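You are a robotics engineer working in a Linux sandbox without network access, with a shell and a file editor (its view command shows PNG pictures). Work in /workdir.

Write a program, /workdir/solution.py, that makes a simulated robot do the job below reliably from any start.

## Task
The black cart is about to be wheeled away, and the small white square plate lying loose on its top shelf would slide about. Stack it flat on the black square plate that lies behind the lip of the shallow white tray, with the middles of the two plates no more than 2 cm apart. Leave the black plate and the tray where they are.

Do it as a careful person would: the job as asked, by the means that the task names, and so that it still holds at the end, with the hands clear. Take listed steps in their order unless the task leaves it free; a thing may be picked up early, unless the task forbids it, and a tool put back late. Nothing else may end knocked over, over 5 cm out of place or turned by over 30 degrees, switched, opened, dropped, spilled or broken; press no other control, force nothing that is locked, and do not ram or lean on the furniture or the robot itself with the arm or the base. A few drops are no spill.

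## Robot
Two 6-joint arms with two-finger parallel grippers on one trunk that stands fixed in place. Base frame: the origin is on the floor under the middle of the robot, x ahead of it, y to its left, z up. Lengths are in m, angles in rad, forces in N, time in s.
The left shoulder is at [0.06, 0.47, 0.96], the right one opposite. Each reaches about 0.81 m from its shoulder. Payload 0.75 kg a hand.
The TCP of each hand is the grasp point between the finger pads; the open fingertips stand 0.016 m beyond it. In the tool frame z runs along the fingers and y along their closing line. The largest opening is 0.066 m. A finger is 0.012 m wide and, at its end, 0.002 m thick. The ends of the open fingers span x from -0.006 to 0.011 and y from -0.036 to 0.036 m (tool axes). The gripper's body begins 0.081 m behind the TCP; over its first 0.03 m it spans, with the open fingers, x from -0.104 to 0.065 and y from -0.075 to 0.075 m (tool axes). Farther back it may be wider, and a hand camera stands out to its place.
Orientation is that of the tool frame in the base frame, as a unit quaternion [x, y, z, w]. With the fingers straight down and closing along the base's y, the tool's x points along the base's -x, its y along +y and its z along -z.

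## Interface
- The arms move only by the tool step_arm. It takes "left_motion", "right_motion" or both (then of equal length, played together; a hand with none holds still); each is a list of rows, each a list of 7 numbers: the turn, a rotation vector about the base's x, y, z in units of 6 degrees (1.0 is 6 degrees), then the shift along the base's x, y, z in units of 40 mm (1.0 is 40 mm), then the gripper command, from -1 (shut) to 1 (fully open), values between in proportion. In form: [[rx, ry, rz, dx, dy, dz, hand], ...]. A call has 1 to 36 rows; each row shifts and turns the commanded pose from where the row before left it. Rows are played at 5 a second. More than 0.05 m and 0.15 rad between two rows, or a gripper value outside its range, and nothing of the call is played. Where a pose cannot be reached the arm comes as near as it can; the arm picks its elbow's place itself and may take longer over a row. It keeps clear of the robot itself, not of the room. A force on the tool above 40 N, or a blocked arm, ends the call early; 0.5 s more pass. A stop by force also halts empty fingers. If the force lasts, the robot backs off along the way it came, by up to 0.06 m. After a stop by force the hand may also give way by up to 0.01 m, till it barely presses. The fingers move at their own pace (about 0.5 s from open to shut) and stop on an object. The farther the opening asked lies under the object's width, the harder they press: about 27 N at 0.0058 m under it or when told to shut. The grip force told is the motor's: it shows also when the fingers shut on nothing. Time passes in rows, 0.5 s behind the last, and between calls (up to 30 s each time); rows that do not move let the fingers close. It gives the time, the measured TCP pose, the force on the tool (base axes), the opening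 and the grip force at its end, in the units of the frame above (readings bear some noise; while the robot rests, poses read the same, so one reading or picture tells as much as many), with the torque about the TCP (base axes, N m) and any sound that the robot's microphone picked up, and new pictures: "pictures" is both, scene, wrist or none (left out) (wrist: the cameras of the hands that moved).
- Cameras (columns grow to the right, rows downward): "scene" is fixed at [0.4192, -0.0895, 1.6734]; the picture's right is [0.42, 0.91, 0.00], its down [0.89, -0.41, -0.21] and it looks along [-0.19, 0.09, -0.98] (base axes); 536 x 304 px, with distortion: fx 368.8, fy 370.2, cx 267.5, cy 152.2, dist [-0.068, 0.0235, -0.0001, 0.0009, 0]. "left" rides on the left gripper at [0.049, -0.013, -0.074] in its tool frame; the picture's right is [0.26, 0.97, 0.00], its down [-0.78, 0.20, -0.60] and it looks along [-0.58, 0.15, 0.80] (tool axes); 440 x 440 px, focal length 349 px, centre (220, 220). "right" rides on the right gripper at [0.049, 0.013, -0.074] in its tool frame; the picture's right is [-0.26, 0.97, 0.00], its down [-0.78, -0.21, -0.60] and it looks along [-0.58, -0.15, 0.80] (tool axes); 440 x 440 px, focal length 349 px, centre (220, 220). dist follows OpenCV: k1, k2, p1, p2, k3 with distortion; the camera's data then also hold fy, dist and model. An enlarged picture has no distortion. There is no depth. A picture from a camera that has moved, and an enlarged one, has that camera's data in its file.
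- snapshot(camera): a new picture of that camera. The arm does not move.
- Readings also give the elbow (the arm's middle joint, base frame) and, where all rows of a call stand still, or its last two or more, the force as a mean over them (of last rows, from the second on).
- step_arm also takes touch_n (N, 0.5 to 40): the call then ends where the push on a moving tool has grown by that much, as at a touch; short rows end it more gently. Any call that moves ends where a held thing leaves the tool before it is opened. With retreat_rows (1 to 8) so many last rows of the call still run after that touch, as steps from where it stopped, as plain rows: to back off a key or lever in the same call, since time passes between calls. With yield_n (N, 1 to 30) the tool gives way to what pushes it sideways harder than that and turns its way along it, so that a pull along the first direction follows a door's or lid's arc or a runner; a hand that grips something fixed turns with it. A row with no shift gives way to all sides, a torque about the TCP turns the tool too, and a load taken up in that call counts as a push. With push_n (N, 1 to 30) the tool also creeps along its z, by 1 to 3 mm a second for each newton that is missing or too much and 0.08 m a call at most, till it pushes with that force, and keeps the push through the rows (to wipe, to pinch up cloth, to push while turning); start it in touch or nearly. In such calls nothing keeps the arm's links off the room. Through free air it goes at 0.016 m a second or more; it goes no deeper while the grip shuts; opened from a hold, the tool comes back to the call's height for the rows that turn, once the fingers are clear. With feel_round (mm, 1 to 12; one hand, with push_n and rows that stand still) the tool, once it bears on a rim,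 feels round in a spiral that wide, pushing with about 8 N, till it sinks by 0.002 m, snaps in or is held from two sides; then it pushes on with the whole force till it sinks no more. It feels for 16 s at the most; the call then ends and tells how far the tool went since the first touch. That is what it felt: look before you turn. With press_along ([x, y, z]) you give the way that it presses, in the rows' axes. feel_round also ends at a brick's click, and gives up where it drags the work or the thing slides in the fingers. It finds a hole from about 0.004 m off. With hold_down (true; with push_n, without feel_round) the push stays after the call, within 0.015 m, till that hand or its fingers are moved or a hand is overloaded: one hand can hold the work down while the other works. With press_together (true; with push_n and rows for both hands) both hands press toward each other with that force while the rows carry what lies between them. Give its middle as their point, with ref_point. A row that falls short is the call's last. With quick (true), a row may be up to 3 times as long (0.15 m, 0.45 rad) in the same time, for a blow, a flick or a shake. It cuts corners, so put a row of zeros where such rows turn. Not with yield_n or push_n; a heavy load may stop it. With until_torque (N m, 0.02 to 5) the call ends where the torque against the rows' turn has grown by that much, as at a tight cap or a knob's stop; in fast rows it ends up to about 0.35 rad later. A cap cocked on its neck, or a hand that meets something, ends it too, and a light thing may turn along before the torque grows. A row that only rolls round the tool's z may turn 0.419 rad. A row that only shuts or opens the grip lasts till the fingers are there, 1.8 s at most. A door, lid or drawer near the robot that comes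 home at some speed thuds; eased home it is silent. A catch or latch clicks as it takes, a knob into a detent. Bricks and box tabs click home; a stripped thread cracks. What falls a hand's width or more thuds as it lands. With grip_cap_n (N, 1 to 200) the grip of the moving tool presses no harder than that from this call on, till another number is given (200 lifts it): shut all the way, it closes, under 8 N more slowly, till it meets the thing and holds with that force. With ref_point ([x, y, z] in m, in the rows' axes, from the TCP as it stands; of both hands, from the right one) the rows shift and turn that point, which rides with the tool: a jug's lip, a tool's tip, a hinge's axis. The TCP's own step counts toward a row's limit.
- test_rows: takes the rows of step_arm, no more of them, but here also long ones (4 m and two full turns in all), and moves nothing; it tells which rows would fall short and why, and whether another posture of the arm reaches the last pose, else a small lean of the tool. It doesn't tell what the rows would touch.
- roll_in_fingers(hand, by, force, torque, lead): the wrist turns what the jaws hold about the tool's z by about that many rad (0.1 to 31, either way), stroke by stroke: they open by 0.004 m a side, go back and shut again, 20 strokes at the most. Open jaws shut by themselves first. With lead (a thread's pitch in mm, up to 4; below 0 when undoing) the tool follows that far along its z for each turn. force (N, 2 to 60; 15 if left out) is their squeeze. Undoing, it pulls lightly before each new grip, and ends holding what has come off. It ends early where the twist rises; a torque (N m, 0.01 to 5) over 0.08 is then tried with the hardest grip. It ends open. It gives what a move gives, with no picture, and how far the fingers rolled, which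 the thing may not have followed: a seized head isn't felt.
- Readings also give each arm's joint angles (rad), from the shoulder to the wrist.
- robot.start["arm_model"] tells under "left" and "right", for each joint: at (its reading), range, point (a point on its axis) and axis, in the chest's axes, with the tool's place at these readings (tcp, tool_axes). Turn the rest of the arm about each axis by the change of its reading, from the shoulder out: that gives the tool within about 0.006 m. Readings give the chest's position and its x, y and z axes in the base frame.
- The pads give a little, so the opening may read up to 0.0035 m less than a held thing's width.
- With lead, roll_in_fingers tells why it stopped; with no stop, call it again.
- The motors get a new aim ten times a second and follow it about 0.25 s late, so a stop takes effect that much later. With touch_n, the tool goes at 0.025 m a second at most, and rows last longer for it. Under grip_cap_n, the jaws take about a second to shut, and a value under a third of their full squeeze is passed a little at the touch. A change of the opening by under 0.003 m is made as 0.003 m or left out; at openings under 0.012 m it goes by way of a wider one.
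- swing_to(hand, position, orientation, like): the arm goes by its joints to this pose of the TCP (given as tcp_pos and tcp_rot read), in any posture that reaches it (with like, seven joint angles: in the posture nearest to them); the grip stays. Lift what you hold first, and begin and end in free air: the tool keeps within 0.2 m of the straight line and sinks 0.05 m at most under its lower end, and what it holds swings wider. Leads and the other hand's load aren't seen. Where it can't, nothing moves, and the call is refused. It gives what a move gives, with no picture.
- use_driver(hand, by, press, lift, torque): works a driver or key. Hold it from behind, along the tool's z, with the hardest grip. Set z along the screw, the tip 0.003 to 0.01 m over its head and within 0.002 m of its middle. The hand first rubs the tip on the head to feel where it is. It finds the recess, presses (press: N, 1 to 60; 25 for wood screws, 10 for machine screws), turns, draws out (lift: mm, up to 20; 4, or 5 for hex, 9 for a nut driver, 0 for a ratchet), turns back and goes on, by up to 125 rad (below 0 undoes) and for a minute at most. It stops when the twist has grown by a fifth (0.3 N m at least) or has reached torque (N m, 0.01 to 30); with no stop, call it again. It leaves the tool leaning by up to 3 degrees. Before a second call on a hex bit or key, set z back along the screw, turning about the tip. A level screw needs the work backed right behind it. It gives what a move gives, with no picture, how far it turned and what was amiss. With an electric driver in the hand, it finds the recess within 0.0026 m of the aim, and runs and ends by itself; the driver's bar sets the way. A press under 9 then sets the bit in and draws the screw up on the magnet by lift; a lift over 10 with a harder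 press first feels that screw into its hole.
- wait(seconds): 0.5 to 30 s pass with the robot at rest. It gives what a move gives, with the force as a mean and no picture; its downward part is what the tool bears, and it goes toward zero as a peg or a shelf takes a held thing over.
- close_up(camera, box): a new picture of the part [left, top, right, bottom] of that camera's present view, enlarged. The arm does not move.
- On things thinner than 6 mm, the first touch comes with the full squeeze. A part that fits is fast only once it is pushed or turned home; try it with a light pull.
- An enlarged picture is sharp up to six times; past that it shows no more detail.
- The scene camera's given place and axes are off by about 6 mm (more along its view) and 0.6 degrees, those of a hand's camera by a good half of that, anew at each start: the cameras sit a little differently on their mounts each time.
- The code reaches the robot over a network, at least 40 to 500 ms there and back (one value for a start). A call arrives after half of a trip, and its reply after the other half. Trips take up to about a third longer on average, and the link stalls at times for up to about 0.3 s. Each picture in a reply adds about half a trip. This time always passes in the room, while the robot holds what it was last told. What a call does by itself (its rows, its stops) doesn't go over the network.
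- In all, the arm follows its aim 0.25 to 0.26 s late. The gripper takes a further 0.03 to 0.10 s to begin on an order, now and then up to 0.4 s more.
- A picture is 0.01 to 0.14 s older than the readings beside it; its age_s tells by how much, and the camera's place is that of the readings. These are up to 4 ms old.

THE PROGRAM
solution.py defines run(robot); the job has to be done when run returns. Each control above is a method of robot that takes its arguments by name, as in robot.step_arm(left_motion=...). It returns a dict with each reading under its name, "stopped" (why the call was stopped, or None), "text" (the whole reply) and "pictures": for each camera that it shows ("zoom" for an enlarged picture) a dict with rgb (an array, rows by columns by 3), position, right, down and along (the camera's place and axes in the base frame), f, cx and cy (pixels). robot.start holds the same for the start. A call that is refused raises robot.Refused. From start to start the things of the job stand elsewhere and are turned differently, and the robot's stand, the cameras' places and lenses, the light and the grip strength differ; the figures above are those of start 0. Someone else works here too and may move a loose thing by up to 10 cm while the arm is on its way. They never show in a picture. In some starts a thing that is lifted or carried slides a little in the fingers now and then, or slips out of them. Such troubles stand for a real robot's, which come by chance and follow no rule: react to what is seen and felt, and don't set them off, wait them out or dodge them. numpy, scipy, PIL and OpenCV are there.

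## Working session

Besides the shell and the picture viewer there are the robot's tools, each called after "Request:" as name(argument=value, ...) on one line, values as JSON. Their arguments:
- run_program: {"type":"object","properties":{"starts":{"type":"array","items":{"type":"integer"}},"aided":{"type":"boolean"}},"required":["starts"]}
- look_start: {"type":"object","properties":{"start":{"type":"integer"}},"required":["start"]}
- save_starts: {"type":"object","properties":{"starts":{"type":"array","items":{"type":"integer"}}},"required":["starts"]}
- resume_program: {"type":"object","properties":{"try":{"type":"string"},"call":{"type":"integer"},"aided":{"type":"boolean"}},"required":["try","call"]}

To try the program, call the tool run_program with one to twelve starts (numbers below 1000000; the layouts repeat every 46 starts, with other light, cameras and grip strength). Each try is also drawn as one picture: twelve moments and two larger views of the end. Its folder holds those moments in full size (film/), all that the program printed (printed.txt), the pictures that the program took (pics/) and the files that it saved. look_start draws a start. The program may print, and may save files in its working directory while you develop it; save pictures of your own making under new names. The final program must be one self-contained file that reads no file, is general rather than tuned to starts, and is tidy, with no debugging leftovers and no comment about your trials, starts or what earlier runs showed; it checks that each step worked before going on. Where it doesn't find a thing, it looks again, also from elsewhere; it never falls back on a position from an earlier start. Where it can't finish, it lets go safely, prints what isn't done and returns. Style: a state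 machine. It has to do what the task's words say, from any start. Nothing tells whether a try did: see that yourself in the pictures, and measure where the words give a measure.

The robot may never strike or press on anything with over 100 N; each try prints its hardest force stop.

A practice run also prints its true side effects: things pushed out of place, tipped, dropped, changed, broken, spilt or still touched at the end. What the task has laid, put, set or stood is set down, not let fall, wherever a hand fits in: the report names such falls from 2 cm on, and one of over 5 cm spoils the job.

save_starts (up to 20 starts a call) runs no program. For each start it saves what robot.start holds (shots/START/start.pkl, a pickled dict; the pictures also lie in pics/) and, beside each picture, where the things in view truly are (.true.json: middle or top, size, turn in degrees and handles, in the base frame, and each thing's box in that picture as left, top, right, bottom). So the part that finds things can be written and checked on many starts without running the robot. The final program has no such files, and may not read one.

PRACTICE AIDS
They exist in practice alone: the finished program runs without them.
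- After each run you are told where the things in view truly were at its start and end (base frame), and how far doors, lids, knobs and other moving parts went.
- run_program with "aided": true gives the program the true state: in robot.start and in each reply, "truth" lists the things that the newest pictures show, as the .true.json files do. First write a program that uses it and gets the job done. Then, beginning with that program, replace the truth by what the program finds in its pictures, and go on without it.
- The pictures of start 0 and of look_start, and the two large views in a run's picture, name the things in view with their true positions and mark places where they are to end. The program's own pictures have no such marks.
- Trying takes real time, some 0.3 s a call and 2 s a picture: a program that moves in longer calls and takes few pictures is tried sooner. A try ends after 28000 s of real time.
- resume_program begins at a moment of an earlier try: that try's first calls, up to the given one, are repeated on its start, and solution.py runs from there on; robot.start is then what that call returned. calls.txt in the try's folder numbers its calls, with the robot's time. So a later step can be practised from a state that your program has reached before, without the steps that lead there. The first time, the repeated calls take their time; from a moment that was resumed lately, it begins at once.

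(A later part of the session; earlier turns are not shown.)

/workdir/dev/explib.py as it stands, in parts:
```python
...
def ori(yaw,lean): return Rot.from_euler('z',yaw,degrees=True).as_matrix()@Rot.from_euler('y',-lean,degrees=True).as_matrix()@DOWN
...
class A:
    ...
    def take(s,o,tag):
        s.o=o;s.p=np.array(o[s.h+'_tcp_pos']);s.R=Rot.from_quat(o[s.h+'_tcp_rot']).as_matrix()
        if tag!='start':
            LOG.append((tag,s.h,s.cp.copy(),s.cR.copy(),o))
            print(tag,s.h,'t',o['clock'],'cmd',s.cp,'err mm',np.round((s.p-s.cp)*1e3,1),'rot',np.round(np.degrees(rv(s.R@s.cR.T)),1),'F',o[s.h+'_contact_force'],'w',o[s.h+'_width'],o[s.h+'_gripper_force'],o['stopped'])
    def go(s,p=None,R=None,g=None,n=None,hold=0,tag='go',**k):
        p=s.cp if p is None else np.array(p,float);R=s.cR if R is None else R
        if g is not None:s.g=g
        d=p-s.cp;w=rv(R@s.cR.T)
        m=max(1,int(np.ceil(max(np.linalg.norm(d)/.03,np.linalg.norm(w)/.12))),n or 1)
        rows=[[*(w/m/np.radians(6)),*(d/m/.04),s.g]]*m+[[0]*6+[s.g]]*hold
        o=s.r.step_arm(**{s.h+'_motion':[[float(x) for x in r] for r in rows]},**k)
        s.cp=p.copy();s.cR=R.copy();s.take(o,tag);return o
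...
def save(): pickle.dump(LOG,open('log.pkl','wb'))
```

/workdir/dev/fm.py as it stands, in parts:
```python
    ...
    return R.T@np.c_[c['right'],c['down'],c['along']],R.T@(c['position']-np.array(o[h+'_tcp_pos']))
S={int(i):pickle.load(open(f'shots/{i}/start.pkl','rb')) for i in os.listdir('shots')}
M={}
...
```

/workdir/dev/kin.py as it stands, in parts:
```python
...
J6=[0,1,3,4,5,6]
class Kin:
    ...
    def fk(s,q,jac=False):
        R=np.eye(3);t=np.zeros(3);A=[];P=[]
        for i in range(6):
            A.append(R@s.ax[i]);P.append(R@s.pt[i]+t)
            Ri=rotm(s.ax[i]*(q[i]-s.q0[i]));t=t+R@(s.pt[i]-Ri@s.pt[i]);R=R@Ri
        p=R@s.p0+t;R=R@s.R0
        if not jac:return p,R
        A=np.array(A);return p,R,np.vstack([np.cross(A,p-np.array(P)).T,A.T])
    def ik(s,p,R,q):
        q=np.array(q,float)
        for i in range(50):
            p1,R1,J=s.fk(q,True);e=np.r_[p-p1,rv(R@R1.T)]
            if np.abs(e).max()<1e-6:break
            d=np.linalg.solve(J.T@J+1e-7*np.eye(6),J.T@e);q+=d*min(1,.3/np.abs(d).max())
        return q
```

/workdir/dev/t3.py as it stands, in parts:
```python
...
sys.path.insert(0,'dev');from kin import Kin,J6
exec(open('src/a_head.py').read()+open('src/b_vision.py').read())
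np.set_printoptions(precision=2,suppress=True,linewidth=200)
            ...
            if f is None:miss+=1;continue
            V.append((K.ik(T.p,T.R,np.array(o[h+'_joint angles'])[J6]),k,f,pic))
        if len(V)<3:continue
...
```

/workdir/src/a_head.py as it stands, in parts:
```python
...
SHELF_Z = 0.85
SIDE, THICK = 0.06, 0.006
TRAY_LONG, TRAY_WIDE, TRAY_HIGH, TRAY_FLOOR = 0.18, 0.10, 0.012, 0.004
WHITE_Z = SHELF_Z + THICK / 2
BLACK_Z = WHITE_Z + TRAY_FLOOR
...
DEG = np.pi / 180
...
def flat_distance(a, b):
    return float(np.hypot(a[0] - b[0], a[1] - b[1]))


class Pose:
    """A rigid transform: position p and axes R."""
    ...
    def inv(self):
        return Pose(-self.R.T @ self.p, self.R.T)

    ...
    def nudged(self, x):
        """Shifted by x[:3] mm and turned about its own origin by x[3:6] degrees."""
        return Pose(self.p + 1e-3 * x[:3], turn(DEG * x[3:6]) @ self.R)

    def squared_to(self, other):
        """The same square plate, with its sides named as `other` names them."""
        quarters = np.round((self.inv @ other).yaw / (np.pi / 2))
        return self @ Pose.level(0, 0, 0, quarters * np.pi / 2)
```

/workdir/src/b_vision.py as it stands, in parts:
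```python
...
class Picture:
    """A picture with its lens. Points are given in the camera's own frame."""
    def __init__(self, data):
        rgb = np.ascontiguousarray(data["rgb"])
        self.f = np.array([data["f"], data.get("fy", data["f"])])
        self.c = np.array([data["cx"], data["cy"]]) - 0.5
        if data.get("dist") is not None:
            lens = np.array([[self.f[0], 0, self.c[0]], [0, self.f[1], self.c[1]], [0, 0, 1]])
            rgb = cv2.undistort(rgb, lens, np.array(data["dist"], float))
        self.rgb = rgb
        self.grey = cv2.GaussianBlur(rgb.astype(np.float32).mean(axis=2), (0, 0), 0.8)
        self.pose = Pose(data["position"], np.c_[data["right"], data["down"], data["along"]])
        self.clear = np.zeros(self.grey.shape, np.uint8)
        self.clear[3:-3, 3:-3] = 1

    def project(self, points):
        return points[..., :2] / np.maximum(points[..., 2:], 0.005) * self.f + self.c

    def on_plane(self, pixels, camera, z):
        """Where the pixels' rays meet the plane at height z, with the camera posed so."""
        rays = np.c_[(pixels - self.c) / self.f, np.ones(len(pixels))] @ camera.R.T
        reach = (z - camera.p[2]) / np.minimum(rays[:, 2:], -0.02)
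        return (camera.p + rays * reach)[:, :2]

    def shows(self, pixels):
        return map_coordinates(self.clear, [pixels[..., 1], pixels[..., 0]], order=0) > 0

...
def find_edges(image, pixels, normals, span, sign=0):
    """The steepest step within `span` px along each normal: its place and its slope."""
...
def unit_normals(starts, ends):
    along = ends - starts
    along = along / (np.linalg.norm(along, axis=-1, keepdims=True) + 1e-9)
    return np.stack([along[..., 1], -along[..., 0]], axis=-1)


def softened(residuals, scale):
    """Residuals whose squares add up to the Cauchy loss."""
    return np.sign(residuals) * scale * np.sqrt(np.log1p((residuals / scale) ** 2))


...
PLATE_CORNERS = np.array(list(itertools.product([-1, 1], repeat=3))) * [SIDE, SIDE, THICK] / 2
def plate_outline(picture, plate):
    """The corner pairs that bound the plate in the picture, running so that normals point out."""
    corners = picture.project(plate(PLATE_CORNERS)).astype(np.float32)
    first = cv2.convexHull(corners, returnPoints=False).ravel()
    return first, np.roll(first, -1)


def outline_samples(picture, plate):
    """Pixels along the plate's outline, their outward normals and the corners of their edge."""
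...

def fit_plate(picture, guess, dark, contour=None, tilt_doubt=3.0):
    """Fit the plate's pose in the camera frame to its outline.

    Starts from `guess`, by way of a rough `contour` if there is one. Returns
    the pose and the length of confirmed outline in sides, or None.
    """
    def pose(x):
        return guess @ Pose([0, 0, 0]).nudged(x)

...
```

View /workdir/dev/w.png

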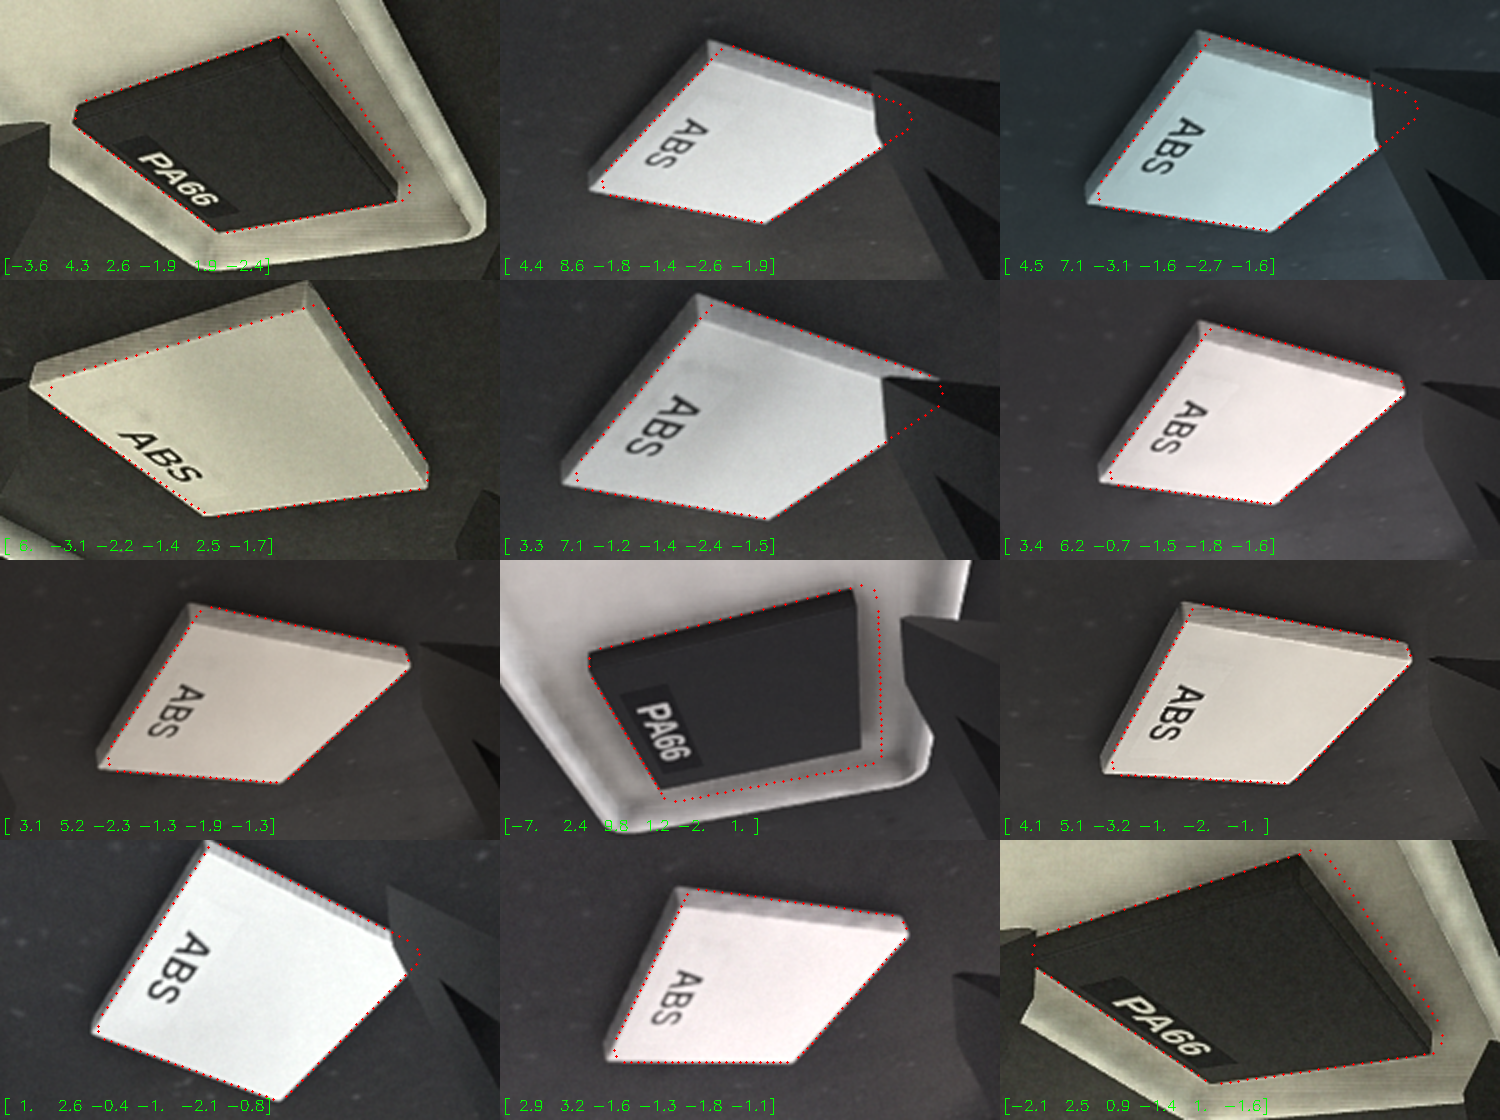

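```bash
cd /workdir; python3 - <<'E'
s=open('src/b_vision.py').read()
s=s.replace('''        self.pose = Pose(data''','''        self.log = np.log(self.grey + 8)
        self.pose = Pose(data''')
a=s.index('def fit_plate');
s=s[:a]+'''Fit = namedtuple("Fit", "pose sides contrast")


def fit_plate(picture, guess, dark, contour=None, tilt_doubt=3.0):
    """Fit a plate's pose in the camera frame to its outline, or return None.

    Starts from `guess`, by way of a rough `contour` if there is one. Also tells
    how many sides' worth of outline the picture confirms, and how crisply.
    """
    def pose(x):
        return guess @ Pose([0, 0, 0]).nudged(x)

    def prior(x):
        return x / [50, 50, 10, tilt_doubt, tilt_doubt, 30]

    def contour_gaps(x):
        corners = picture.project(pose(x)(PLATE_CORNERS))
        a, b = plate_outline(picture, pose(x))
        normals = unit_normals(corners[a], corners[b])
        return ((contour[:, None] - corners[a]) * normals).sum(axis=-1).max(axis=1)

    x = np.zeros(6)
    if contour is not None:
        for scale in (10, 2):
            x = least_squares(lambda x: np.r_[softened(contour_gaps(x), scale) / scale, prior(x)],
                              x, method="lm", max_nfev=150, ftol=1e-3).x
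    for image, span, least in ((picture.log, 8, 0.05), (picture.log, 4, 0.05), (picture.grey, 2, 4)):
        pixels, normals, a, b = outline_samples(picture, pose(x))
        found, slope = find_edges(image, pixels, normals, span, 1 if dark else -1)
        visible = picture.shows(pixels)
        usable = visible & picture.shows(found) & (slope > least)
        if usable.sum() < 20:
            return None

        def gaps(x):
            corners = picture.project(pose(x)(PLATE_CORNERS))
            return ((found - corners[a]) * unit_normals(corners[a], corners[b])).sum(axis=-1)

        x = least_squares(lambda x: np.r_[softened(gaps(x)[usable], span / 4), prior(x)],
                          x, method="lm", max_nfev=100, ftol=1e-4).x
    confirmed = usable & (np.abs(gaps(x)) < 1.0)
    if confirmed.sum() < 0.65 * visible.sum():
        return None
    contrast = find_edges(picture.log, found, normals, 2, 1 if dark else -1)[1]
    return Fit(pose(x), 4 * confirmed.mean(), np.sqrt(np.maximum(contrast[confirmed], 0)).sum())


def grey_levels(picture):
    """Thresholds between the shelf's grey and white."""
    low, high = np.percentile(picture.grey[::2, ::2], [20, 99.8])
    return [low + share * (high - low) for share in (0.12, 0.19, 0.28, 0.4, 0.55, 0.7)]


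def spot_plate(picture, camera, expected, dark, within):
    """The best Fit of a plate that lies within that distance of the `expected` pose."""
    inner = cv2.erode(picture.clear, np.ones((5, 5), np.uint8))
    fits = []
    for level in grey_levels(picture):
        mask = ((picture.grey < level) == dark).astype(np.uint8) & picture.clear
        mask = cv2.morphologyEx(mask, cv2.MORPH_OPEN, np.ones((3, 3), np.uint8))
        for contour in cv2.findContours(mask, cv2.RETR_LIST, cv2.CHAIN_APPROX_NONE)[0]:
            if cv2.contourArea(contour, oriented=True) > -400:
                continue
            contour = contour[::max(1, len(contour) // 120), 0]
            ground = picture.on_plane(contour, camera, expected.p[2]).astype(np.float32)
            middle, size, angle = cv2.minAreaRect(1e3 * ground)
            middle, size = 1e-3 * np.array(middle), 1e-3 * np.array(size)
            contour = contour[inner[contour[:, 1], contour[:, 0]] > 0]
            if (flat_distance(middle, expected.p) > within or len(contour) < 30
                    or size.min() < 0.4 * SIDE or not 0.65 * SIDE < size.max() < 1.8 * SIDE):
                continue
            guess = Pose.level(*middle, expected.p[2], angle * DEG).squared_to(expected)
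            fit = fit_plate(picture, camera.inv @ guess, dark, contour.astype(float))
            if fit and fit.sides > 2.2:
                plate = camera @ fit.pose
                if plate.tilt < 12 * DEG and abs(plate.p[2] - expected.p[2]) < 0.035:
                    fits.append(fit)
    return max(fits, key=lambda fit: fit.contrast, default=None)
'''
open('src/b_vision.py','w').write(s)
s=open('dev/t3.py').read().replace("            V.append","            f=f.pose;V.append");open('dev/t3.py','w').write(s)
E
time python3 dev/t3.py | tail -1
cat dev/explib.py dev/kin.py > solution.py; cat >> solution.py <<'E'
def run(robot):
    import sys;so=sys.stdout;sys.stdout=open('out.txt','w')
    L=A(robot,'left');a=A(robot,'right')
    try:
        for m,sg in ((L,1),(a,-1)):
            K=Kin(robot.start,m.h)
            for p,R in (([.33,.5*sg,1.05],ori(0,0)),([.52,.45*sg,.98],ori(0,10)),([.70,.4*sg,.98],ori(20*sg,25))):
                o=robot.swing_to(hand=m.h,position=p,orientation=[float(x) for x in Rot.from_matrix(R).as_quat()]);m.cp=np.array(p);m.cR=R;m.take(o,'swing')
                q0=K.ik(m.cp,m.cR,np.array(o[m.h+'_joint angles'])[J6])
                for d in [.06,.065,.07,.07,-.06,-.065,-.07,-.07,0,.01]:
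                    m.go(*K.fk(q0+d*np.array([1,1,-1,1,1,1])),n=3 if abs(d)==.06 else 1,tag='j%.3f'%d)
        m=L
        m.go([.4,.1,.95],ori(0,10),pictures='wrist')
        o=m.go([.4,.1,.85],touch_n=4,pictures='wrist');print(o['text'])
        m.go(tag='zero',pictures='wrist');m.go(m.cp+[0,0,.05],pictures='wrist')
    finally: save();sys.stdout=so
E
```

```text
miss 0 p90 [0.96 1.2  1.52 0.26 0.44 0.22] max [4.79 8.61 2.96 1.51 2.57 1.97]
real	0m23.922s
user	0m23.678s
sys	0m0.656s
```

View /workdir/dev/w.png

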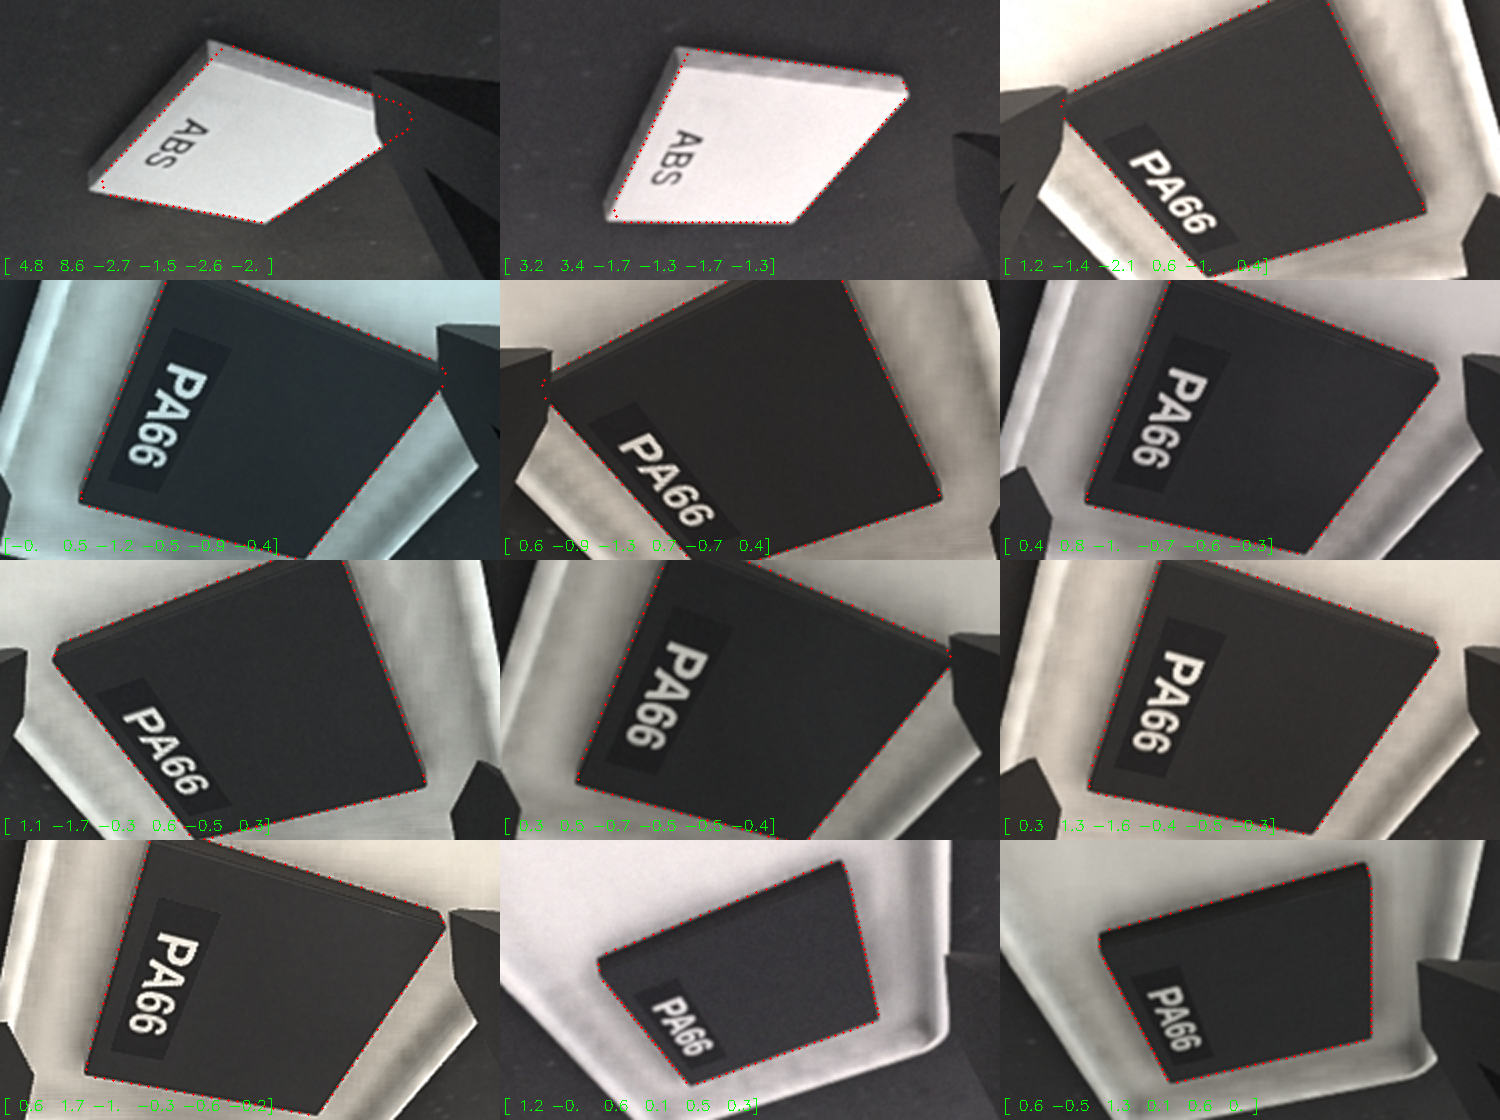

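Request:
run_program(starts=[12,23,69], aided=true)

```text
start 12: the program ran to its end; ended at 70 s after 70 calls; force stops 0; side effects: none; picture: runs/007_start12/film.png
truly, at the start (base frame, m): plastic specimen middle [0.3, 0.039, 0.853], turned 0.0 degrees; plastic specimen middle [0.358, -0.111, 0.857], turned 2.0 degrees; specimen tray middle [0.32, -0.111, 0.856], turned 0.0 degrees; led driver middle [0.315, -0.295, 0.869], turned -8.0 degrees; smoke sensor middle [0.517, -0.297, 0.872], turned 3.0 degrees; power supply middle [0.31, -0.451, 0.871], turned -2.0 degrees; relay box middle [0.503, -0.461, 0.875], turned 0.0 degrees
truly, at the end (base frame, m): plastic specimen middle [0.3, 0.039, 0.853], turned 0.0 degrees; plastic specimen middle [0.358, -0.111, 0.857], turned 2.0 degrees; specimen tray middle [0.32, -0.111, 0.856], turned 0.0 degrees; relay box middle [0.503, -0.461, 0.875], turned 0.0 degrees; smoke sensor middle [0.517, -0.297, 0.872], turned 3.0 degrees; power supply middle [0.31, -0.451, 0.871], turned -2.0 degrees; led driver middle [0.315, -0.295, 0.869], turned -8.0 degrees

start 23: the program ran to its end; ended at 70 s after 70 calls; force stops 0; side effects: none; picture: runs/007_start23/film.png
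truly, at the start (base frame, m): plastic specimen middle [0.297, 0.02, 0.853], turned 0.0 degrees; plastic specimen middle [0.355, -0.13, 0.857], turned 2.0 degrees; specimen tray middle [0.317, -0.13, 0.856], turned 0.0 degrees; led driver middle [0.312, -0.314, 0.869], turned -8.0 degrees; smoke sensor middle [0.514, -0.316, 0.872], turned 3.0 degrees; power supply middle [0.307, -0.47, 0.871], turned -2.0 degrees; relay box middle [0.5, -0.48, 0.875], turned 0.0 degrees
truly, at the end (base frame, m): plastic specimen middle [0.297, 0.02, 0.853], turned 0.0 degrees; plastic specimen middle [0.355, -0.13, 0.857], turned 2.0 degrees; specimen tray middle [0.317, -0.13, 0.856], turned 0.0 degrees; smoke sensor middle [0.514, -0.316, 0.872], turned 3.0 degrees; relay box middle [0.5, -0.48, 0.875], turned 0.0 degrees; led driver middle [0.312, -0.314, 0.869], turned -8.0 degrees; power supply middle [0.307, -0.47, 0.871], turned -2.0 degrees

start 69: the program ran to its end; ended at 72 s after 70 calls; force stops 0; side effects: none; picture: runs/007_start69/film.png
truly, at the start (base frame, m): plastic specimen middle [0.297, 0.02, 0.853], turned 0.0 degrees; plastic specimen middle [0.355, -0.13, 0.857], turned 2.0 degrees; specimen tray middle [0.317, -0.13, 0.856], turned 0.0 degrees; led driver middle [0.312, -0.314, 0.869], turned -8.0 degrees; smoke sensor middle [0.514, -0.316, 0.872], turned 3.0 degrees; power supply middle [0.307, -0.47, 0.871], turned -2.0 degrees; relay box middle [0.5, -0.48, 0.875], turned 0.0 degrees
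truly, at the end (base frame, m): plastic specimen middle [0.297, 0.02, 0.853], turned 0.0 degrees; plastic specimen middle [0.355, -0.13, 0.857], turned 2.0 degrees; specimen tray middle [0.317, -0.13, 0.856], turned 0.0 degrees; smoke sensor middle [0.514, -0.316, 0.872], turned 3.0 degrees; relay box middle [0.5, -0.48, 0.875], turned 0.0 degrees; led driver middle [0.312, -0.314, 0.869], turned -8.0 degrees; power supply middle [0.307, -0.47, 0.871], turned -2.0 degrees
```

```bash
cd /workdir; cat > dev/an3.py <<'E'
import pickle,sys,numpy as np
sys.path.insert(0,'dev');from kin import *
np.set_printoptions(precision=2,suppress=True,linewidth=200)
st=pickle.load(open('shots/12/start.pkl','rb'));K={h:Kin(st,h) for h in ['left','right']}
f=lambda v:' '.join('%4.0f'%x for x in v)
for n in (12,23,69):
    log=pickle.load(open(f'runs/007_start{n}/log.pkl','rb'));E=[];Q=[]
    for tag,h,cp,cR,o in log:
        q=np.array(o[h+'_joint angles'])[J6]
        qm=K[h].ik(np.array(o[h+'_tcp_pos']),Rot.from_quat(o[h+'_tcp_rot']).as_matrix(),q);E.append((K[h].ik(cp,cR,q)-q)*1e3);Q.append((q,qm))
    E=np.array(E);Q=np.array(Q);print('qm-q',(Q[:33,1]-Q[:33,0]).mean(0)*1e3,(Q[33:66,1]-Q[33:66,0]).mean(0)*1e3,(Q[:,1]-Q[:,0]).std(0)*1e3)
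    for b in range(6):
        e=E[b*11:b*11+11];hi=e[2:5].mean(0);lo=e[6:9].mean(0)
        print(n,log[b*11][1][0],Q[b*11,0],'bias',f((hi+lo)/2),' W',f(abs(hi-lo)),' fast-slow',f(e[1]-hi),'|',f(e[5]-lo),' creep',f(e[4]-e[3]))
E
python3 dev/an3.py; tail -32 runs/007_start12/out.txt | grep -v right_ | cut -c1-250; grep swing runs/007_start12/out.txt | cut -c1-150
```

```text
qm-q [ 0.1  -0.37  1.31  0.11 -0.83  0.23] [ 0.42 -0.18  0.82 -0.23 -0.42  0.2 ] [0.66 2.87 5.62 1.14 3.19 1.1 ]
12 l [-0.1  -0.26  1.9   0.    1.52 -0.1 ] bias   -1  -12   -3    2   -3   -2  W    6   24   11    3    4    7  fast-slow    1    1   -2    1    2    1 |   -3    4    1   -2   -1   -4  creep    0    0    0    0    0    0
12 l [ 0.04  0.25  1.54 -0.01  1.21  0.05] bias    1  -23   -3   -0   -3    0  W    7   36   18    7    5    8  fast-slow   -0    2   -4    1    1    1 |   -1   -0    1    1    0   -3  creep    0    0    0    0    0    0
12 l [ 0.17  0.95  0.39 -0.21  1.44  0.5 ] bias    1  -39    0   -2   -5    3  W    3   61   69    8   37    5  fast-slow    2   20   -9   -1    8    3 |   -0    4   -1   -1   -6   -0  creep   -0   -0    0   -1   -2    0
12 r [-0.11 -0.26  1.9   0.    1.53 -0.11] bias    2  -14   -6   -0    0    1  W    0   24   16    4    8    0  fast-slow   -1    7   -6    4    4   -1 |   -4    2   -3   -4   -1   -3  creep    0   -2    0   -0   -0   -0
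12 r [ 0.04  0.25  1.54 -0.01  1.2   0.04] bias    0  -21   -7    1   -1   -0  W    5   35   19    5   15    2  fast-slow   -1    1   -1    4    1    3 |   -2   -2    4    1    2   -1  creep   -0   -2    0   -0   -0   -2
12 r [ 0.17  0.96  0.38 -0.21  1.45  0.5 ] bias    0  -39    3   -2   -6    1  W    5   31   44    7   22    2  fast-slow    2   -1   41   -1  -23    8 |    2    0  -13   -0    8   -3  creep   -0   -0    0   -0   -0   -2
qm-q [ 0.38  0.67 -1.25 -0.05  0.95  0.18] [ 0.16  0.32 -0.38  0.1   0.18 -0.08] [0.79 4.58 8.87 1.17 4.89 1.32]
23 l [-0.1  -0.26  1.91  0.    1.52 -0.11] bias   -3  -13   -5    2   -0   -4  W    4   32   21    5   13    1  fast-slow    1   -1    1    3   -1    1 |    3   -2    3   -6   -2    6  creep   -0   -4    2   -1   -4   -0
23 l [ 0.04  0.25  1.54 -0.01  1.21  0.05] bias   -2  -21   -7    1   -2   -1  W    7   37   11    3    3    5  fast-slow    3    1    0   -2    2    1 |    2    2   -1   -5    0    2  creep   -0    0   -0   -2    0    0
23 l [ 0.17  0.97  0.35 -0.21  1.46  0.5 ] bias   -1  -31   -2   -0   -6    1  W    5   22   27    8   12   11  fast-slow   -1    3   -3    1    3   -0 |   -1  -12   17    2   -9    1  creep   -0   -2    1   -0   -2   -1
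23 r [-0.1  -0.26  1.91  0.    1.52 -0.11] bias    0  -13   -4   -0   -0    1  W    7   29   18    5    8    7  fast-slow   -2    3   -3    4    2   -2 |    1   -2   -0   -3   -0   -0  creep    0   -4    4   -2   -1   -2
23 r [ 0.04  0.25  1.54 -0.01  1.21  0.05] bias    1  -21   -5    2   -2    1  W    3   39   15    6    7    2  fast-slow    2    2   -4   -2    2    6 |   -3   -4    3   -2   -3   -4  creep    0   -4    5   -2   -5    0
23 r [ 0.17  0.95  0.4  -0.21  1.43  0.51] bias   -0  -46   18   -1  -13    2  W    4   26    4    9    1    2  fast-slow    1   27  -36    1   18    1 |   -2  -19   41    0  -24    5  creep   -0   -0    0   -1   -0    0
qm-q [ 0.08  0.99 -1.73  0.07  0.9  -0.12] [-0.17  0.5  -0.32  0.35  0.04  0.06] [0.7  3.7  7.48 1.07 4.37 1.35]
69 l [-0.11 -0.26  1.91  0.    1.52 -0.11] bias   -0  -13   -5   -0    2   -1  W    7   26   14    7   10    1  fast-slow    1    1   -2    3   -3    0 |    1   -3   -1   -1    2    2  creep    0    0    0    0    0    0
69 l [ 0.04  0.25  1.53 -0.01  1.21  0.04] bias   -1  -19   -8    1   -1   -1  W    8   41   18    8    7   11  fast-slow    3    1   -6   -2    7    3 |   -3    0    2    1   -6   -3  creep    0    0    0    0    0    0
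69 l [ 0.17  0.96  0.36 -0.21  1.45  0.5 ] bias    1  -55   46   -2  -29    9  W    6   57   30    6   19    1  fast-slow    0    9  -17   -0    6    3 |   -0  -19   43   -4  -20    6  creep    0    0    0    0    0    0
69 r [-0.11 -0.26  1.91  0.    1.52 -0.11] bias    0  -10  -12   -1    3    2  W    2   28   14    7   14    0  fast-slow    2    5   -4    2    0    1 |   -1    5   -3   -1    4    0  creep    0   -2    2   -2   -3    0
69 r [ 0.04  0.25  1.54 -0.    1.2   0.04] bias    2  -20   -7   -1    1    5  W    0   42   19   12    9    3  fast-slow    6   -4    7   -5   -7    3 |   -3   -4    7    3   -8   -0  creep    0    0    0    0    0    0
69 r [ 0.17  0.96  0.38 -0.21  1.44  0.51] bias   -0  -44   19   -2  -14    5  W    6   31   16    4    7    0  fast-slow   -0   27  -42    3   19    2 |    1  -22   39   -1  -25    2  creep   -2  -15   38   -0  -23    0
j0.070 right t 58.1 cmd [ 0.6859 -0.3434  0.953 ] err mm [ -1.7  -1.8 -23.6] rot [-0.6  2.3 -0.1] F [-1.3, -0.6, -1.2] w 0.066 0.0 None
j-0.060 right t 59.6 cmd [ 0.7066 -0.4492  1.004 ] err mm [  0.9   1.9 -32.4] rot [-0.   3.1 -0. ] F [-7.7, -0.9, -6.7] w 0.066 0.0 None
j-0.065 right t 60.4 cmd [ 0.7069 -0.4533  1.0061] err mm [  1.9   1.9 -34.1] rot [-0.2  3.   0.2] F [32.0, 3.3, 3.0] w 0.066 0.1 None
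j-0.070 right t 61.2 cmd [ 0.7072 -0.4574  1.0081] err mm [  1.    2.9 -25.2] rot [-0.   2.6 -0.1] F [-13.9, -0.8, -7.0] w 0.066 0.0 None
j-0.070 right t 61.9 cmd [ 0.7072 -0.4574  1.0081] err mm [  1.    2.7 -25. ] rot [-0.   2.6 -0.1] F [-14.5, -2.0, -7.2] w 0.066 0.1 None
j0.000 right t 63.4 cmd [ 0.7  -0.4   0.98] err mm [ -0.7  -2.6 -10.3] rot [-0.3  1.1 -0.3] F [-22.7, -4.9, -3.7] w 0.066 0.2 None
j0.010 right t 64.2 cmd [ 0.6984 -0.3918  0.9761] err mm [-0.7 -2.1 -8.4] rot [-0.4  1.1  0. ] F [-20.7, -4.9, -4.1] w 0.066 0.0 None
go left t 67.5 cmd [0.4  0.1  0.95] err mm [ -0.3   3.4 -17.7] rot [1.6 1.2 0.1] F [1.7, -1.6, -2.9] w 0.066 0.1 None
go left t 68.5 cmd [0.4  0.1  0.85] err mm [-0.4  2.4 81.3] rot [1.5 0.9 0.1] F [1.4, -1.3, 0.0] w 0.066 0.1 stopped in row 1 (left hand): the force on the tool changed by as much as was asked; the commanded pose now lies on the row's line, as far al
clock: 68.5
left_tcp_pos: [0.3996, 0.1024, 0.9313]
left_tcp_rot: [0.0, 0.997, 0.013, 0.079]
left_contact_force: [1.4, -1.3, 0.0]
left_moment: [-0.32, -0.12, -0.06]
left_width: 0.066
left_gripper_force: 0.1
left_joint angles: [0.88, 0.482, 0.0, 1.323, -0.145, 1.258, 0.92]
left_elbow: [0.1821, 0.3221, 1.198]
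left joints allow a turn about the tool's z of: [3.84, -2.094]
chest position: [-0.0, 0.0, 0.9601]
chest axes: [[1.0, 0.0, 0.0], [0.0, 1.0, 0.0], [0.0, 0.0, 1.0]]
stopped in row 1 (left hand): the force on the tool changed by as much as was asked; the commanded pose now lies on the row's line, as far along as the tool got
zero left t 69.3 cmd [0.4  0.1  0.85] err mm [-0.1  1.9 80.8] rot [1.3 0.8 0.1] F [10.1, -11.7, 3.1] w 0.066 0.2 None
go left t 70.3 cmd [0.4 0.1 0.9] err mm [-0.8  2.7 65.6] rot [2.4 1.7 0.3] F [-2.4, 2.1, -8.4] w 0.066 0.1 None
swing left t 1.9 cmd [0.33 0.5  1.05] err mm [ 2.4 -1.2 -5.9] rot [-0.1  1.3  0. ] F [13.2, -0.1, 5.4] w 0.066 0.1 None
swing left t 11.8 cmd [0.52 0.45 0.98] err mm [-6.   1.5 -6.9] rot [0.2 1.5 0.1] F [-16.5, 1.3, -3.7] w 0.066 0.0 None
swing left t 22.8 cmd [0.7  0.4  0.98] err mm [ -1.7   1.5 -10.6] rot [ 0.1  1.3 -0.2] F [-29.1, 5.8, -5.7] w 0.066 0.0 None
swing right t 34.0 cmd [ 0.33 -0.5   1.05] err mm [ 2.2  0.9 -5.5] rot [0.3 1.7 0.1] F [12.6, -0.2, 5.7] w 0.066 0.0 None
swing right t 44.0 cmd [ 0.52 -0.45  0.98] err mm [-5.3 -1.6 -6.7] rot [-0.1  1.3  0.2] F [-15.5, -0.3, -3.4] w 0.066 0.1 None
swing right t 54.7 cmd [ 0.7  -0.4   0.98] err mm [ -2.1  -1.9 -13.7] rot [-0.1  1.8  0.2] F [-25.7, -5.0, -5.2] w 0.066 0.1 None
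```

```bash
cd /workdir; cat > dev/sweep.py <<'E'
import glob,time,pickle,sys,os,json
exec(open('src/a_head.py').read()+open('src/b_vision.py').read())
X,Y=np.meshgrid(np.arange(.42,-.2,-.002),np.arange(.25,-.75,-.002),indexing='ij');out=[]
D=[]
for i in os.listdir('shots'):
    st=pickle.load(open(f'shots/{i}/start.pkl','rb'));w=json.load(open(f'shots/{i}/pics/000_scene.true.json'))['things'][0]
    pic=Picture(st['pictures']['scene']);D.append((pic,w['centre']))
for z in [.85,.875,.9,.925,.95,1.0]:
    S=[]
    for pic,c in D:
        uv=pic.project(pic.pose.inv(np.dstack([X+c[0],Y+c[1],X*0+z]))).astype(np.float32)
        S.append(cv2.remap(pic.grey,uv[...,0],uv[...,1],1,borderValue=float('nan')))
    im=np.clip(np.nan_to_num(np.nanmean(S,0))*1.8,0,255).astype(np.uint8);cv2.putText(im,str(z),(5,300),0,.7,255,2);out.append(im)
cv2.imwrite('dev/w.png',np.vstack([np.hstack(out[:3]),np.hstack(out[3:])]))
E
python3 dev/sweep.py
```

```text
/workdir/dev/sweep.py:13: RuntimeWarning: Mean of empty slice
  im=np.clip(np.nan_to_num(np.nanmean(S,0))*1.8,0,255).astype(np.uint8);cv2.putText(im,str(z),(5,300),0,.7,255,2);out.append(im)
```

View /workdir/dev/w.png

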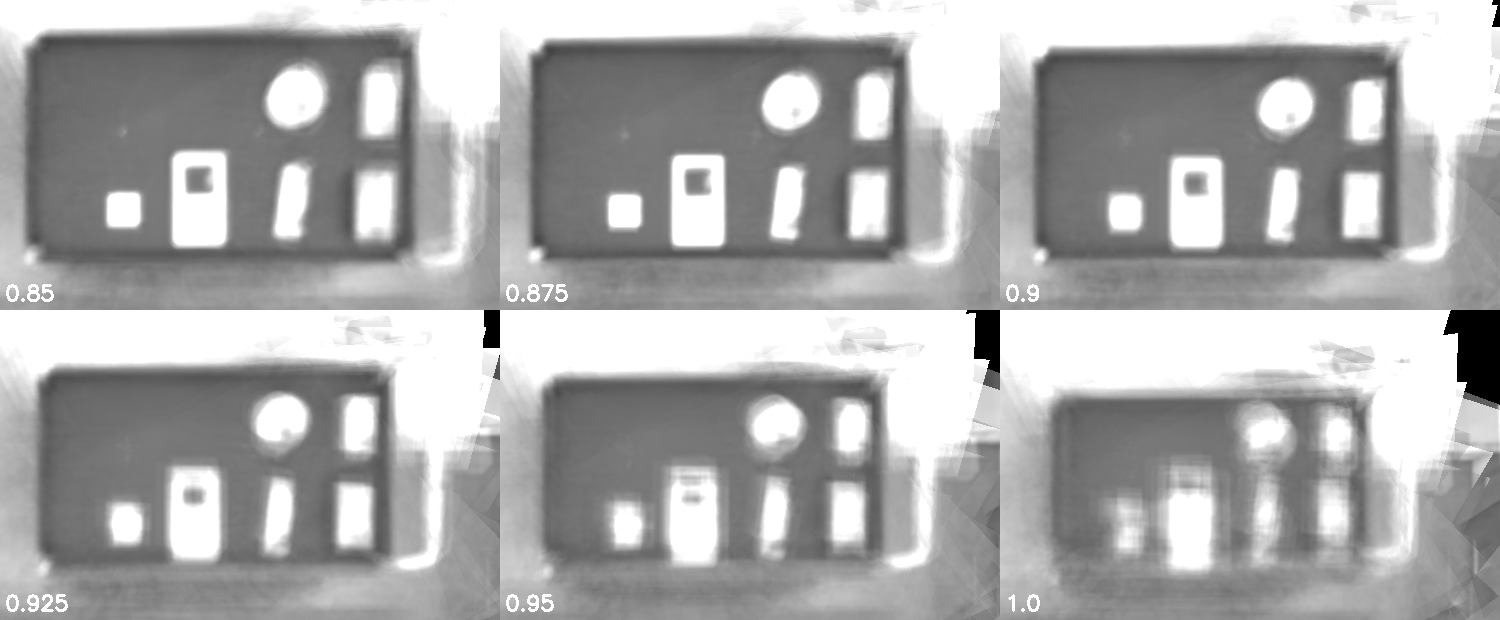

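```bash
cd /workdir; cat > src/c_map.py <<'E'


Match = namedtuple("Match", "pose score")


class ShelfMap:
    """A picture redrawn as seen from straight above: rows along x, columns along y."""

    def __init__(self, picture, camera, middle, half, step):
        self.step = step
        axes = [m + np.arange(-h, h, step) for m, h in zip(middle, half)]
        x, y = np.meshgrid(*axes, indexing="ij")
        self.points = np.dstack([x, y, np.full_like(x, SHELF_Z + TRAY_FLOOR + THICK)])
        pixels = picture.project(camera.inv(self.points)).astype(np.float32)
        low, high = np.percentile(picture.rgb[picture.clear > 0][::3], [20, 99.7], axis=0)
        rgb = cv2.remap(picture.rgb, pixels[..., 0], pixels[..., 1], cv2.INTER_LINEAR)
        self.seen = picture.shows(pixels)
        self.shade = ((rgb - low) / np.maximum(high - low, 30)).min(axis=2)
        self.white = np.clip(4 * self.shade - 1, 0, 1) * self.seen
        self.dark = (1 - self.white) * self.seen

    def inside(self, pose, length, width):
        local = np.abs(pose.inv(self.points))
        return (local[..., 0] < length / 2) & (local[..., 1] < width / 2)

    def match(self, within, around, size, z, yaws, band=None, allowed=True):
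        """The rectangle with the best mean of `within` inside less `around` just outside.

        With `band`, only that much of the rectangle's border counts as inside.
        """
        margin = 0.01
        half = int((np.hypot(*size) / 2 + 1.5 * margin) / self.step)
        x, y = np.mgrid[-half:half + 1, -half:half + 1] * self.step
        best = Match(None, -np.inf)
        for yaw in yaws:
            c, s = np.cos(yaw), np.sin(yaw)
            depth = np.minimum(size[0] / 2 - abs(c * x + s * y), size[1] / 2 - abs(c * y - s * x))
            outer, body, core = (np.clip((depth - d) / self.step + 0.5, 0, 1)
                                 for d in (-margin, 0, band or max(size)))
            gain, loss = (cv2.filter2D(np.float32(image), -1, kernel / kernel.sum(),
                                       borderType=cv2.BORDER_CONSTANT)
                          for image, kernel in ((within, body - core), (around, outer - body)))
            scores = np.where(allowed, gain - loss, -9)
            peak = np.unravel_index(scores.argmax(), scores.shape)
            if scores[peak] > best.score:
                best = Match(Pose.level(*self.points[peak][:2], z, yaw), float(scores[peak]))
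        return best

    def find_tray(self, yaws):
        return self.match(self.white, self.white, (TRAY_LONG, TRAY_WIDE), SHELF_Z, yaws, band=0.012)

    def find_black(self, tray):
        room = self.inside(tray, TRAY_LONG - SIDE, TRAY_WIDE - SIDE)
        yaws = tray.yaw + np.arange(-44, 45, 2) * DEG
        return self.match(self.dark, self.dark, (SIDE, SIDE), BLACK_Z, yaws, allowed=room)

    def find_white(self, tray):
        """The white plate where it lies on the bare shelf."""
        stray = self.white * ~self.inside(tray, TRAY_LONG + 0.006, TRAY_WIDE + 0.006)
        return self.match(stray - self.dark, stray, (SIDE, SIDE), WHITE_Z, np.arange(-45, 45, 3) * DEG)
E
cat > dev/t4.py <<'E'
import glob,time,pickle,sys,os,json
exec(open('src/a_head.py').read()+open('src/b_vision.py').read()+open('src/c_map.py').read())
np.set_printoptions(precision=0,suppress=True,linewidth=200)
for i in sorted(map(int,os.listdir('shots'))):
    st=pickle.load(open(f'shots/{i}/start.pkl','rb'));th=json.load(open(f'shots/{i}/pics/000_scene.true.json'))['things']
    t0=time.time();pic=Picture(st['pictures']['scene']);m=ShelfMap(pic,pic.pose,(.55,-.05),(.4,.7),.003)
    tr=m.find_tray(np.arange(-90,90,4)*DEG);w=m.find_white(tr.pose)
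    m=ShelfMap(pic,pic.pose,tr.pose.p,(.14,.14),.0015);tr=m.find_tray(tr.pose.yaw+np.arange(-4,5)*DEG);b=m.find_black(tr.pose)
    print(i,'%.1f'%(time.time()-t0),*['| %.2f %s %.0f'%(r.score,1e3*(r.pose.p-t['centre'])[:2],r.pose.yaw/DEG) for r,t in zip((w,b,tr),th)])
E
python3 dev/t4.py
```

```text
0 1.1 | 0.85 [-8.  4.] 3 | 0.91 [-5.  5.] 2 | 0.76 [-6.  5.] 0
1 1.1 | 0.85 [ 2. -2.] -3 | 0.89 [ 4. -2.] 3 | 0.76 [ 4. -4.] -1
2 1.1 | 0.85 [ 1. 13.] -3 | 0.91 [ 1. 14.] 2 | 0.91 [ 0. 13.] 0
3 1.1 | 0.84 [-8.  2.] 3 | 0.91 [-6.  2.] 2 | 0.90 [-6.  2.] 0
4 1.0 | 0.83 [-16.   4.] -3 | 0.90 [-14.   5.] 2 | 0.86 [-17.   4.] 0
5 1.0 | 0.86 [4. 8.] 3 | 0.90 [4. 8.] 2 | 0.88 [5. 8.] 0
6 1.0 | 0.86 [ 3. -7.] -3 | 0.91 [ 6. -6.] 2 | 0.82 [ 7. -6.] 0
7 1.0 | 0.77 [8. 1.] -3 | 0.90 [10.  1.] 1 | 0.79 [10.  1.] -1
8 1.0 | 0.88 [ 0. 10.] 3 | 0.85 [ 0. 13.] 2 | 0.90 [ 1. 13.] 0
9 1.0 | 0.86 [-10.  -7.] 3 | 0.86 [-11.  -3.] 2 | 0.89 [-12.  -4.] 0
10 1.0 | 0.84 [-4.  5.] 3 | 0.91 [-4.  5.] 2 | 0.92 [-5.  5.] 0
11 1.0 | 0.45 [  4. -10.] -3 | 0.78 [  6. -10.] 3 | 0.75 [ 6. -9.] 1
12 1.0 | 0.86 [  6. -12.] -3 | 0.90 [  8. -12.] 2 | 0.85 [  8. -12.] 0
13 1.0 | 0.86 [ 3. -2.] -3 | 0.90 [ 3. -1.] 2 | 0.90 [ 2. -1.] 0
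14 1.0 | 0.87 [-2. -1.] -3 | 0.92 [-0. -1.] 2 | 0.77 [-1. -1.] 0
15 1.0 | 0.83 [3. 0.] 3 | 0.91 [ 3. -2.] 2 | 0.86 [ 4. -2.] 0
16 1.0 | 0.86 [5. 4.] 3 | 0.90 [7. 4.] 2 | 0.88 [7. 2.] 0
17 1.0 | 0.87 [-4.  6.] 3 | 0.91 [-5.  7.] 2 | 0.92 [-5.  7.] 0
18 1.0 | 0.83 [9. 8.] -3 | 0.91 [9. 8.] 3 | 0.91 [8. 8.] -1
19 1.0 | 0.87 [ 6. 14.] -3 | 0.91 [ 5. 15.] 2 | 0.60 [ 5. 15.] 0
20 1.0 | 0.85 [-10.  -1.] 3 | 0.91 [-10.   0.] 2 | 0.88 [-8.  0.] 0
21 1.0 | 0.87 [ 1. 20.] -3 | 0.91 [-2. 18.] 1 | 0.89 [-3. 18.] -1
22 1.0 | 0.87 [-1.  0.] -3 | 0.90 [-1. -2.] 2 | 0.85 [-2. -0.] 0
23 1.0 | 0.50 [ 3. -8.] -3 | 0.91 [ 8. -7.] 2 | 0.88 [ 8. -7.] 0
24 1.1 | 0.86 [1. 2.] -3 | 0.89 [-0.  5.] 1 | 0.93 [2. 5.] -1
25 1.1 | 0.87 [14. -2.] -3 | 0.86 [14.  1.] 2 | 0.87 [13. -1.] 0
26 1.1 | 0.84 [ 5. -2.] -3 | 0.91 [ 5. -1.] 2 | 0.92 [ 6. -1.] 0
27 1.1 | 0.86 [4. 1.] 3 | 0.91 [6. 5.] 2 | 0.94 [6. 5.] 0
28 1.1 | 0.86 [ 3. -1.] -3 | 0.89 [5. 0.] 3 | 0.84 [4. 0.] 1
29 1.0 | 0.86 [ 0. -2.] 3 | 0.87 [2. 1.] 2 | 0.93 [ 2. -1.] 0
30 1.0 | 0.84 [8. 5.] 3 | 0.89 [11.  6.] 2 | 0.84 [10.  5.] 0
31 1.0 | 0.85 [-2. -2.] 3 | 0.91 [ 1. -1.] 2 | 0.85 [ 2. -1.] 0
32 1.0 | 0.82 [-5.  9.] 3 | 0.91 [-3. 13.] 3 | 0.88 [-1. 13.] 1
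33 1.0 | 0.84 [4. 2.] 3 | 0.91 [6. 5.] 2 | 0.94 [5. 5.] 0
34 1.0 | 0.85 [-2.  3.] -3 | 0.91 [-2.  6.] 2 | 0.86 [-3.  6.] 0
35 1.0 | 0.87 [ 3. -1.] -3 | 0.89 [5. 2.] 2 | 0.92 [5. 2.] 0
36 1.0 | 0.86 [-7.  7.] 3 | 0.91 [-5.  8.] 2 | 0.89 [-5.  8.] 0
37 1.0 | 0.85 [1. 5.] -3 | 0.93 [-0.  6.] 2 | 0.91 [0. 6.] 0
38 1.0 | 0.85 [-4.  5.] 3 | 0.92 [-2.  8.] 2 | 0.92 [-3.  9.] 0
39 1.0 | 0.86 [1. 4.] 3 | 0.90 [-0.  2.] 1 | 0.85 [-1.  2.] -1
40 1.0 | 0.87 [1. 0.] 3 | 0.89 [1. 3.] 2 | 0.90 [3. 1.] 0
41 1.0 | 0.76 [-8.  9.] 3 | 0.35 [-3.  9.] 3 | 0.43 [-4.  9.] 1
42 1.0 | 0.85 [-8.  9.] -3 | 0.91 [-8. 10.] 2 | 0.95 [-7. 10.] 0
43 1.0 | 0.86 [1. 0.] 3 | 0.91 [1. 1.] 2 | 0.90 [ 2. -0.] 0
44 1.1 | 0.86 [4. 9.] 3 | 0.90 [7. 9.] 2 | 0.88 [8. 9.] 0
45 1.1 | 0.85 [-8.  6.] 3 | 0.93 [-8.  9.] 2 | 0.94 [-6.  9.] 0
46 1.1 | 0.85 [-11.   4.] 3 | 0.92 [-11.   7.] 2 | 0.94 [-9.  7.] 0
47 1.1 | 0.85 [-1.  1.] 3 | 0.89 [1. 5.] 2 | 0.92 [1. 4.] 0
1000 1.2 | 0.84 [4. 0.] 3 | 0.63 [4. 3.] 2 | 0.74 [5. 3.] 0
1001 1.1 | 0.87 [-9.  5.] 3 | 0.91 [-7.  6.] 3 | 0.88 [-7.  6.] 1
54321 1.2 | 0.52 [ 247. -519.] -3 | 0.91 [7. 4.] 3 | 0.74 [6. 4.] -1
999999 1.2 | 0.87 [13.  2.] 0 | 0.90 [15.  2.] 3 | 0.82 [14.  2.] 1
```

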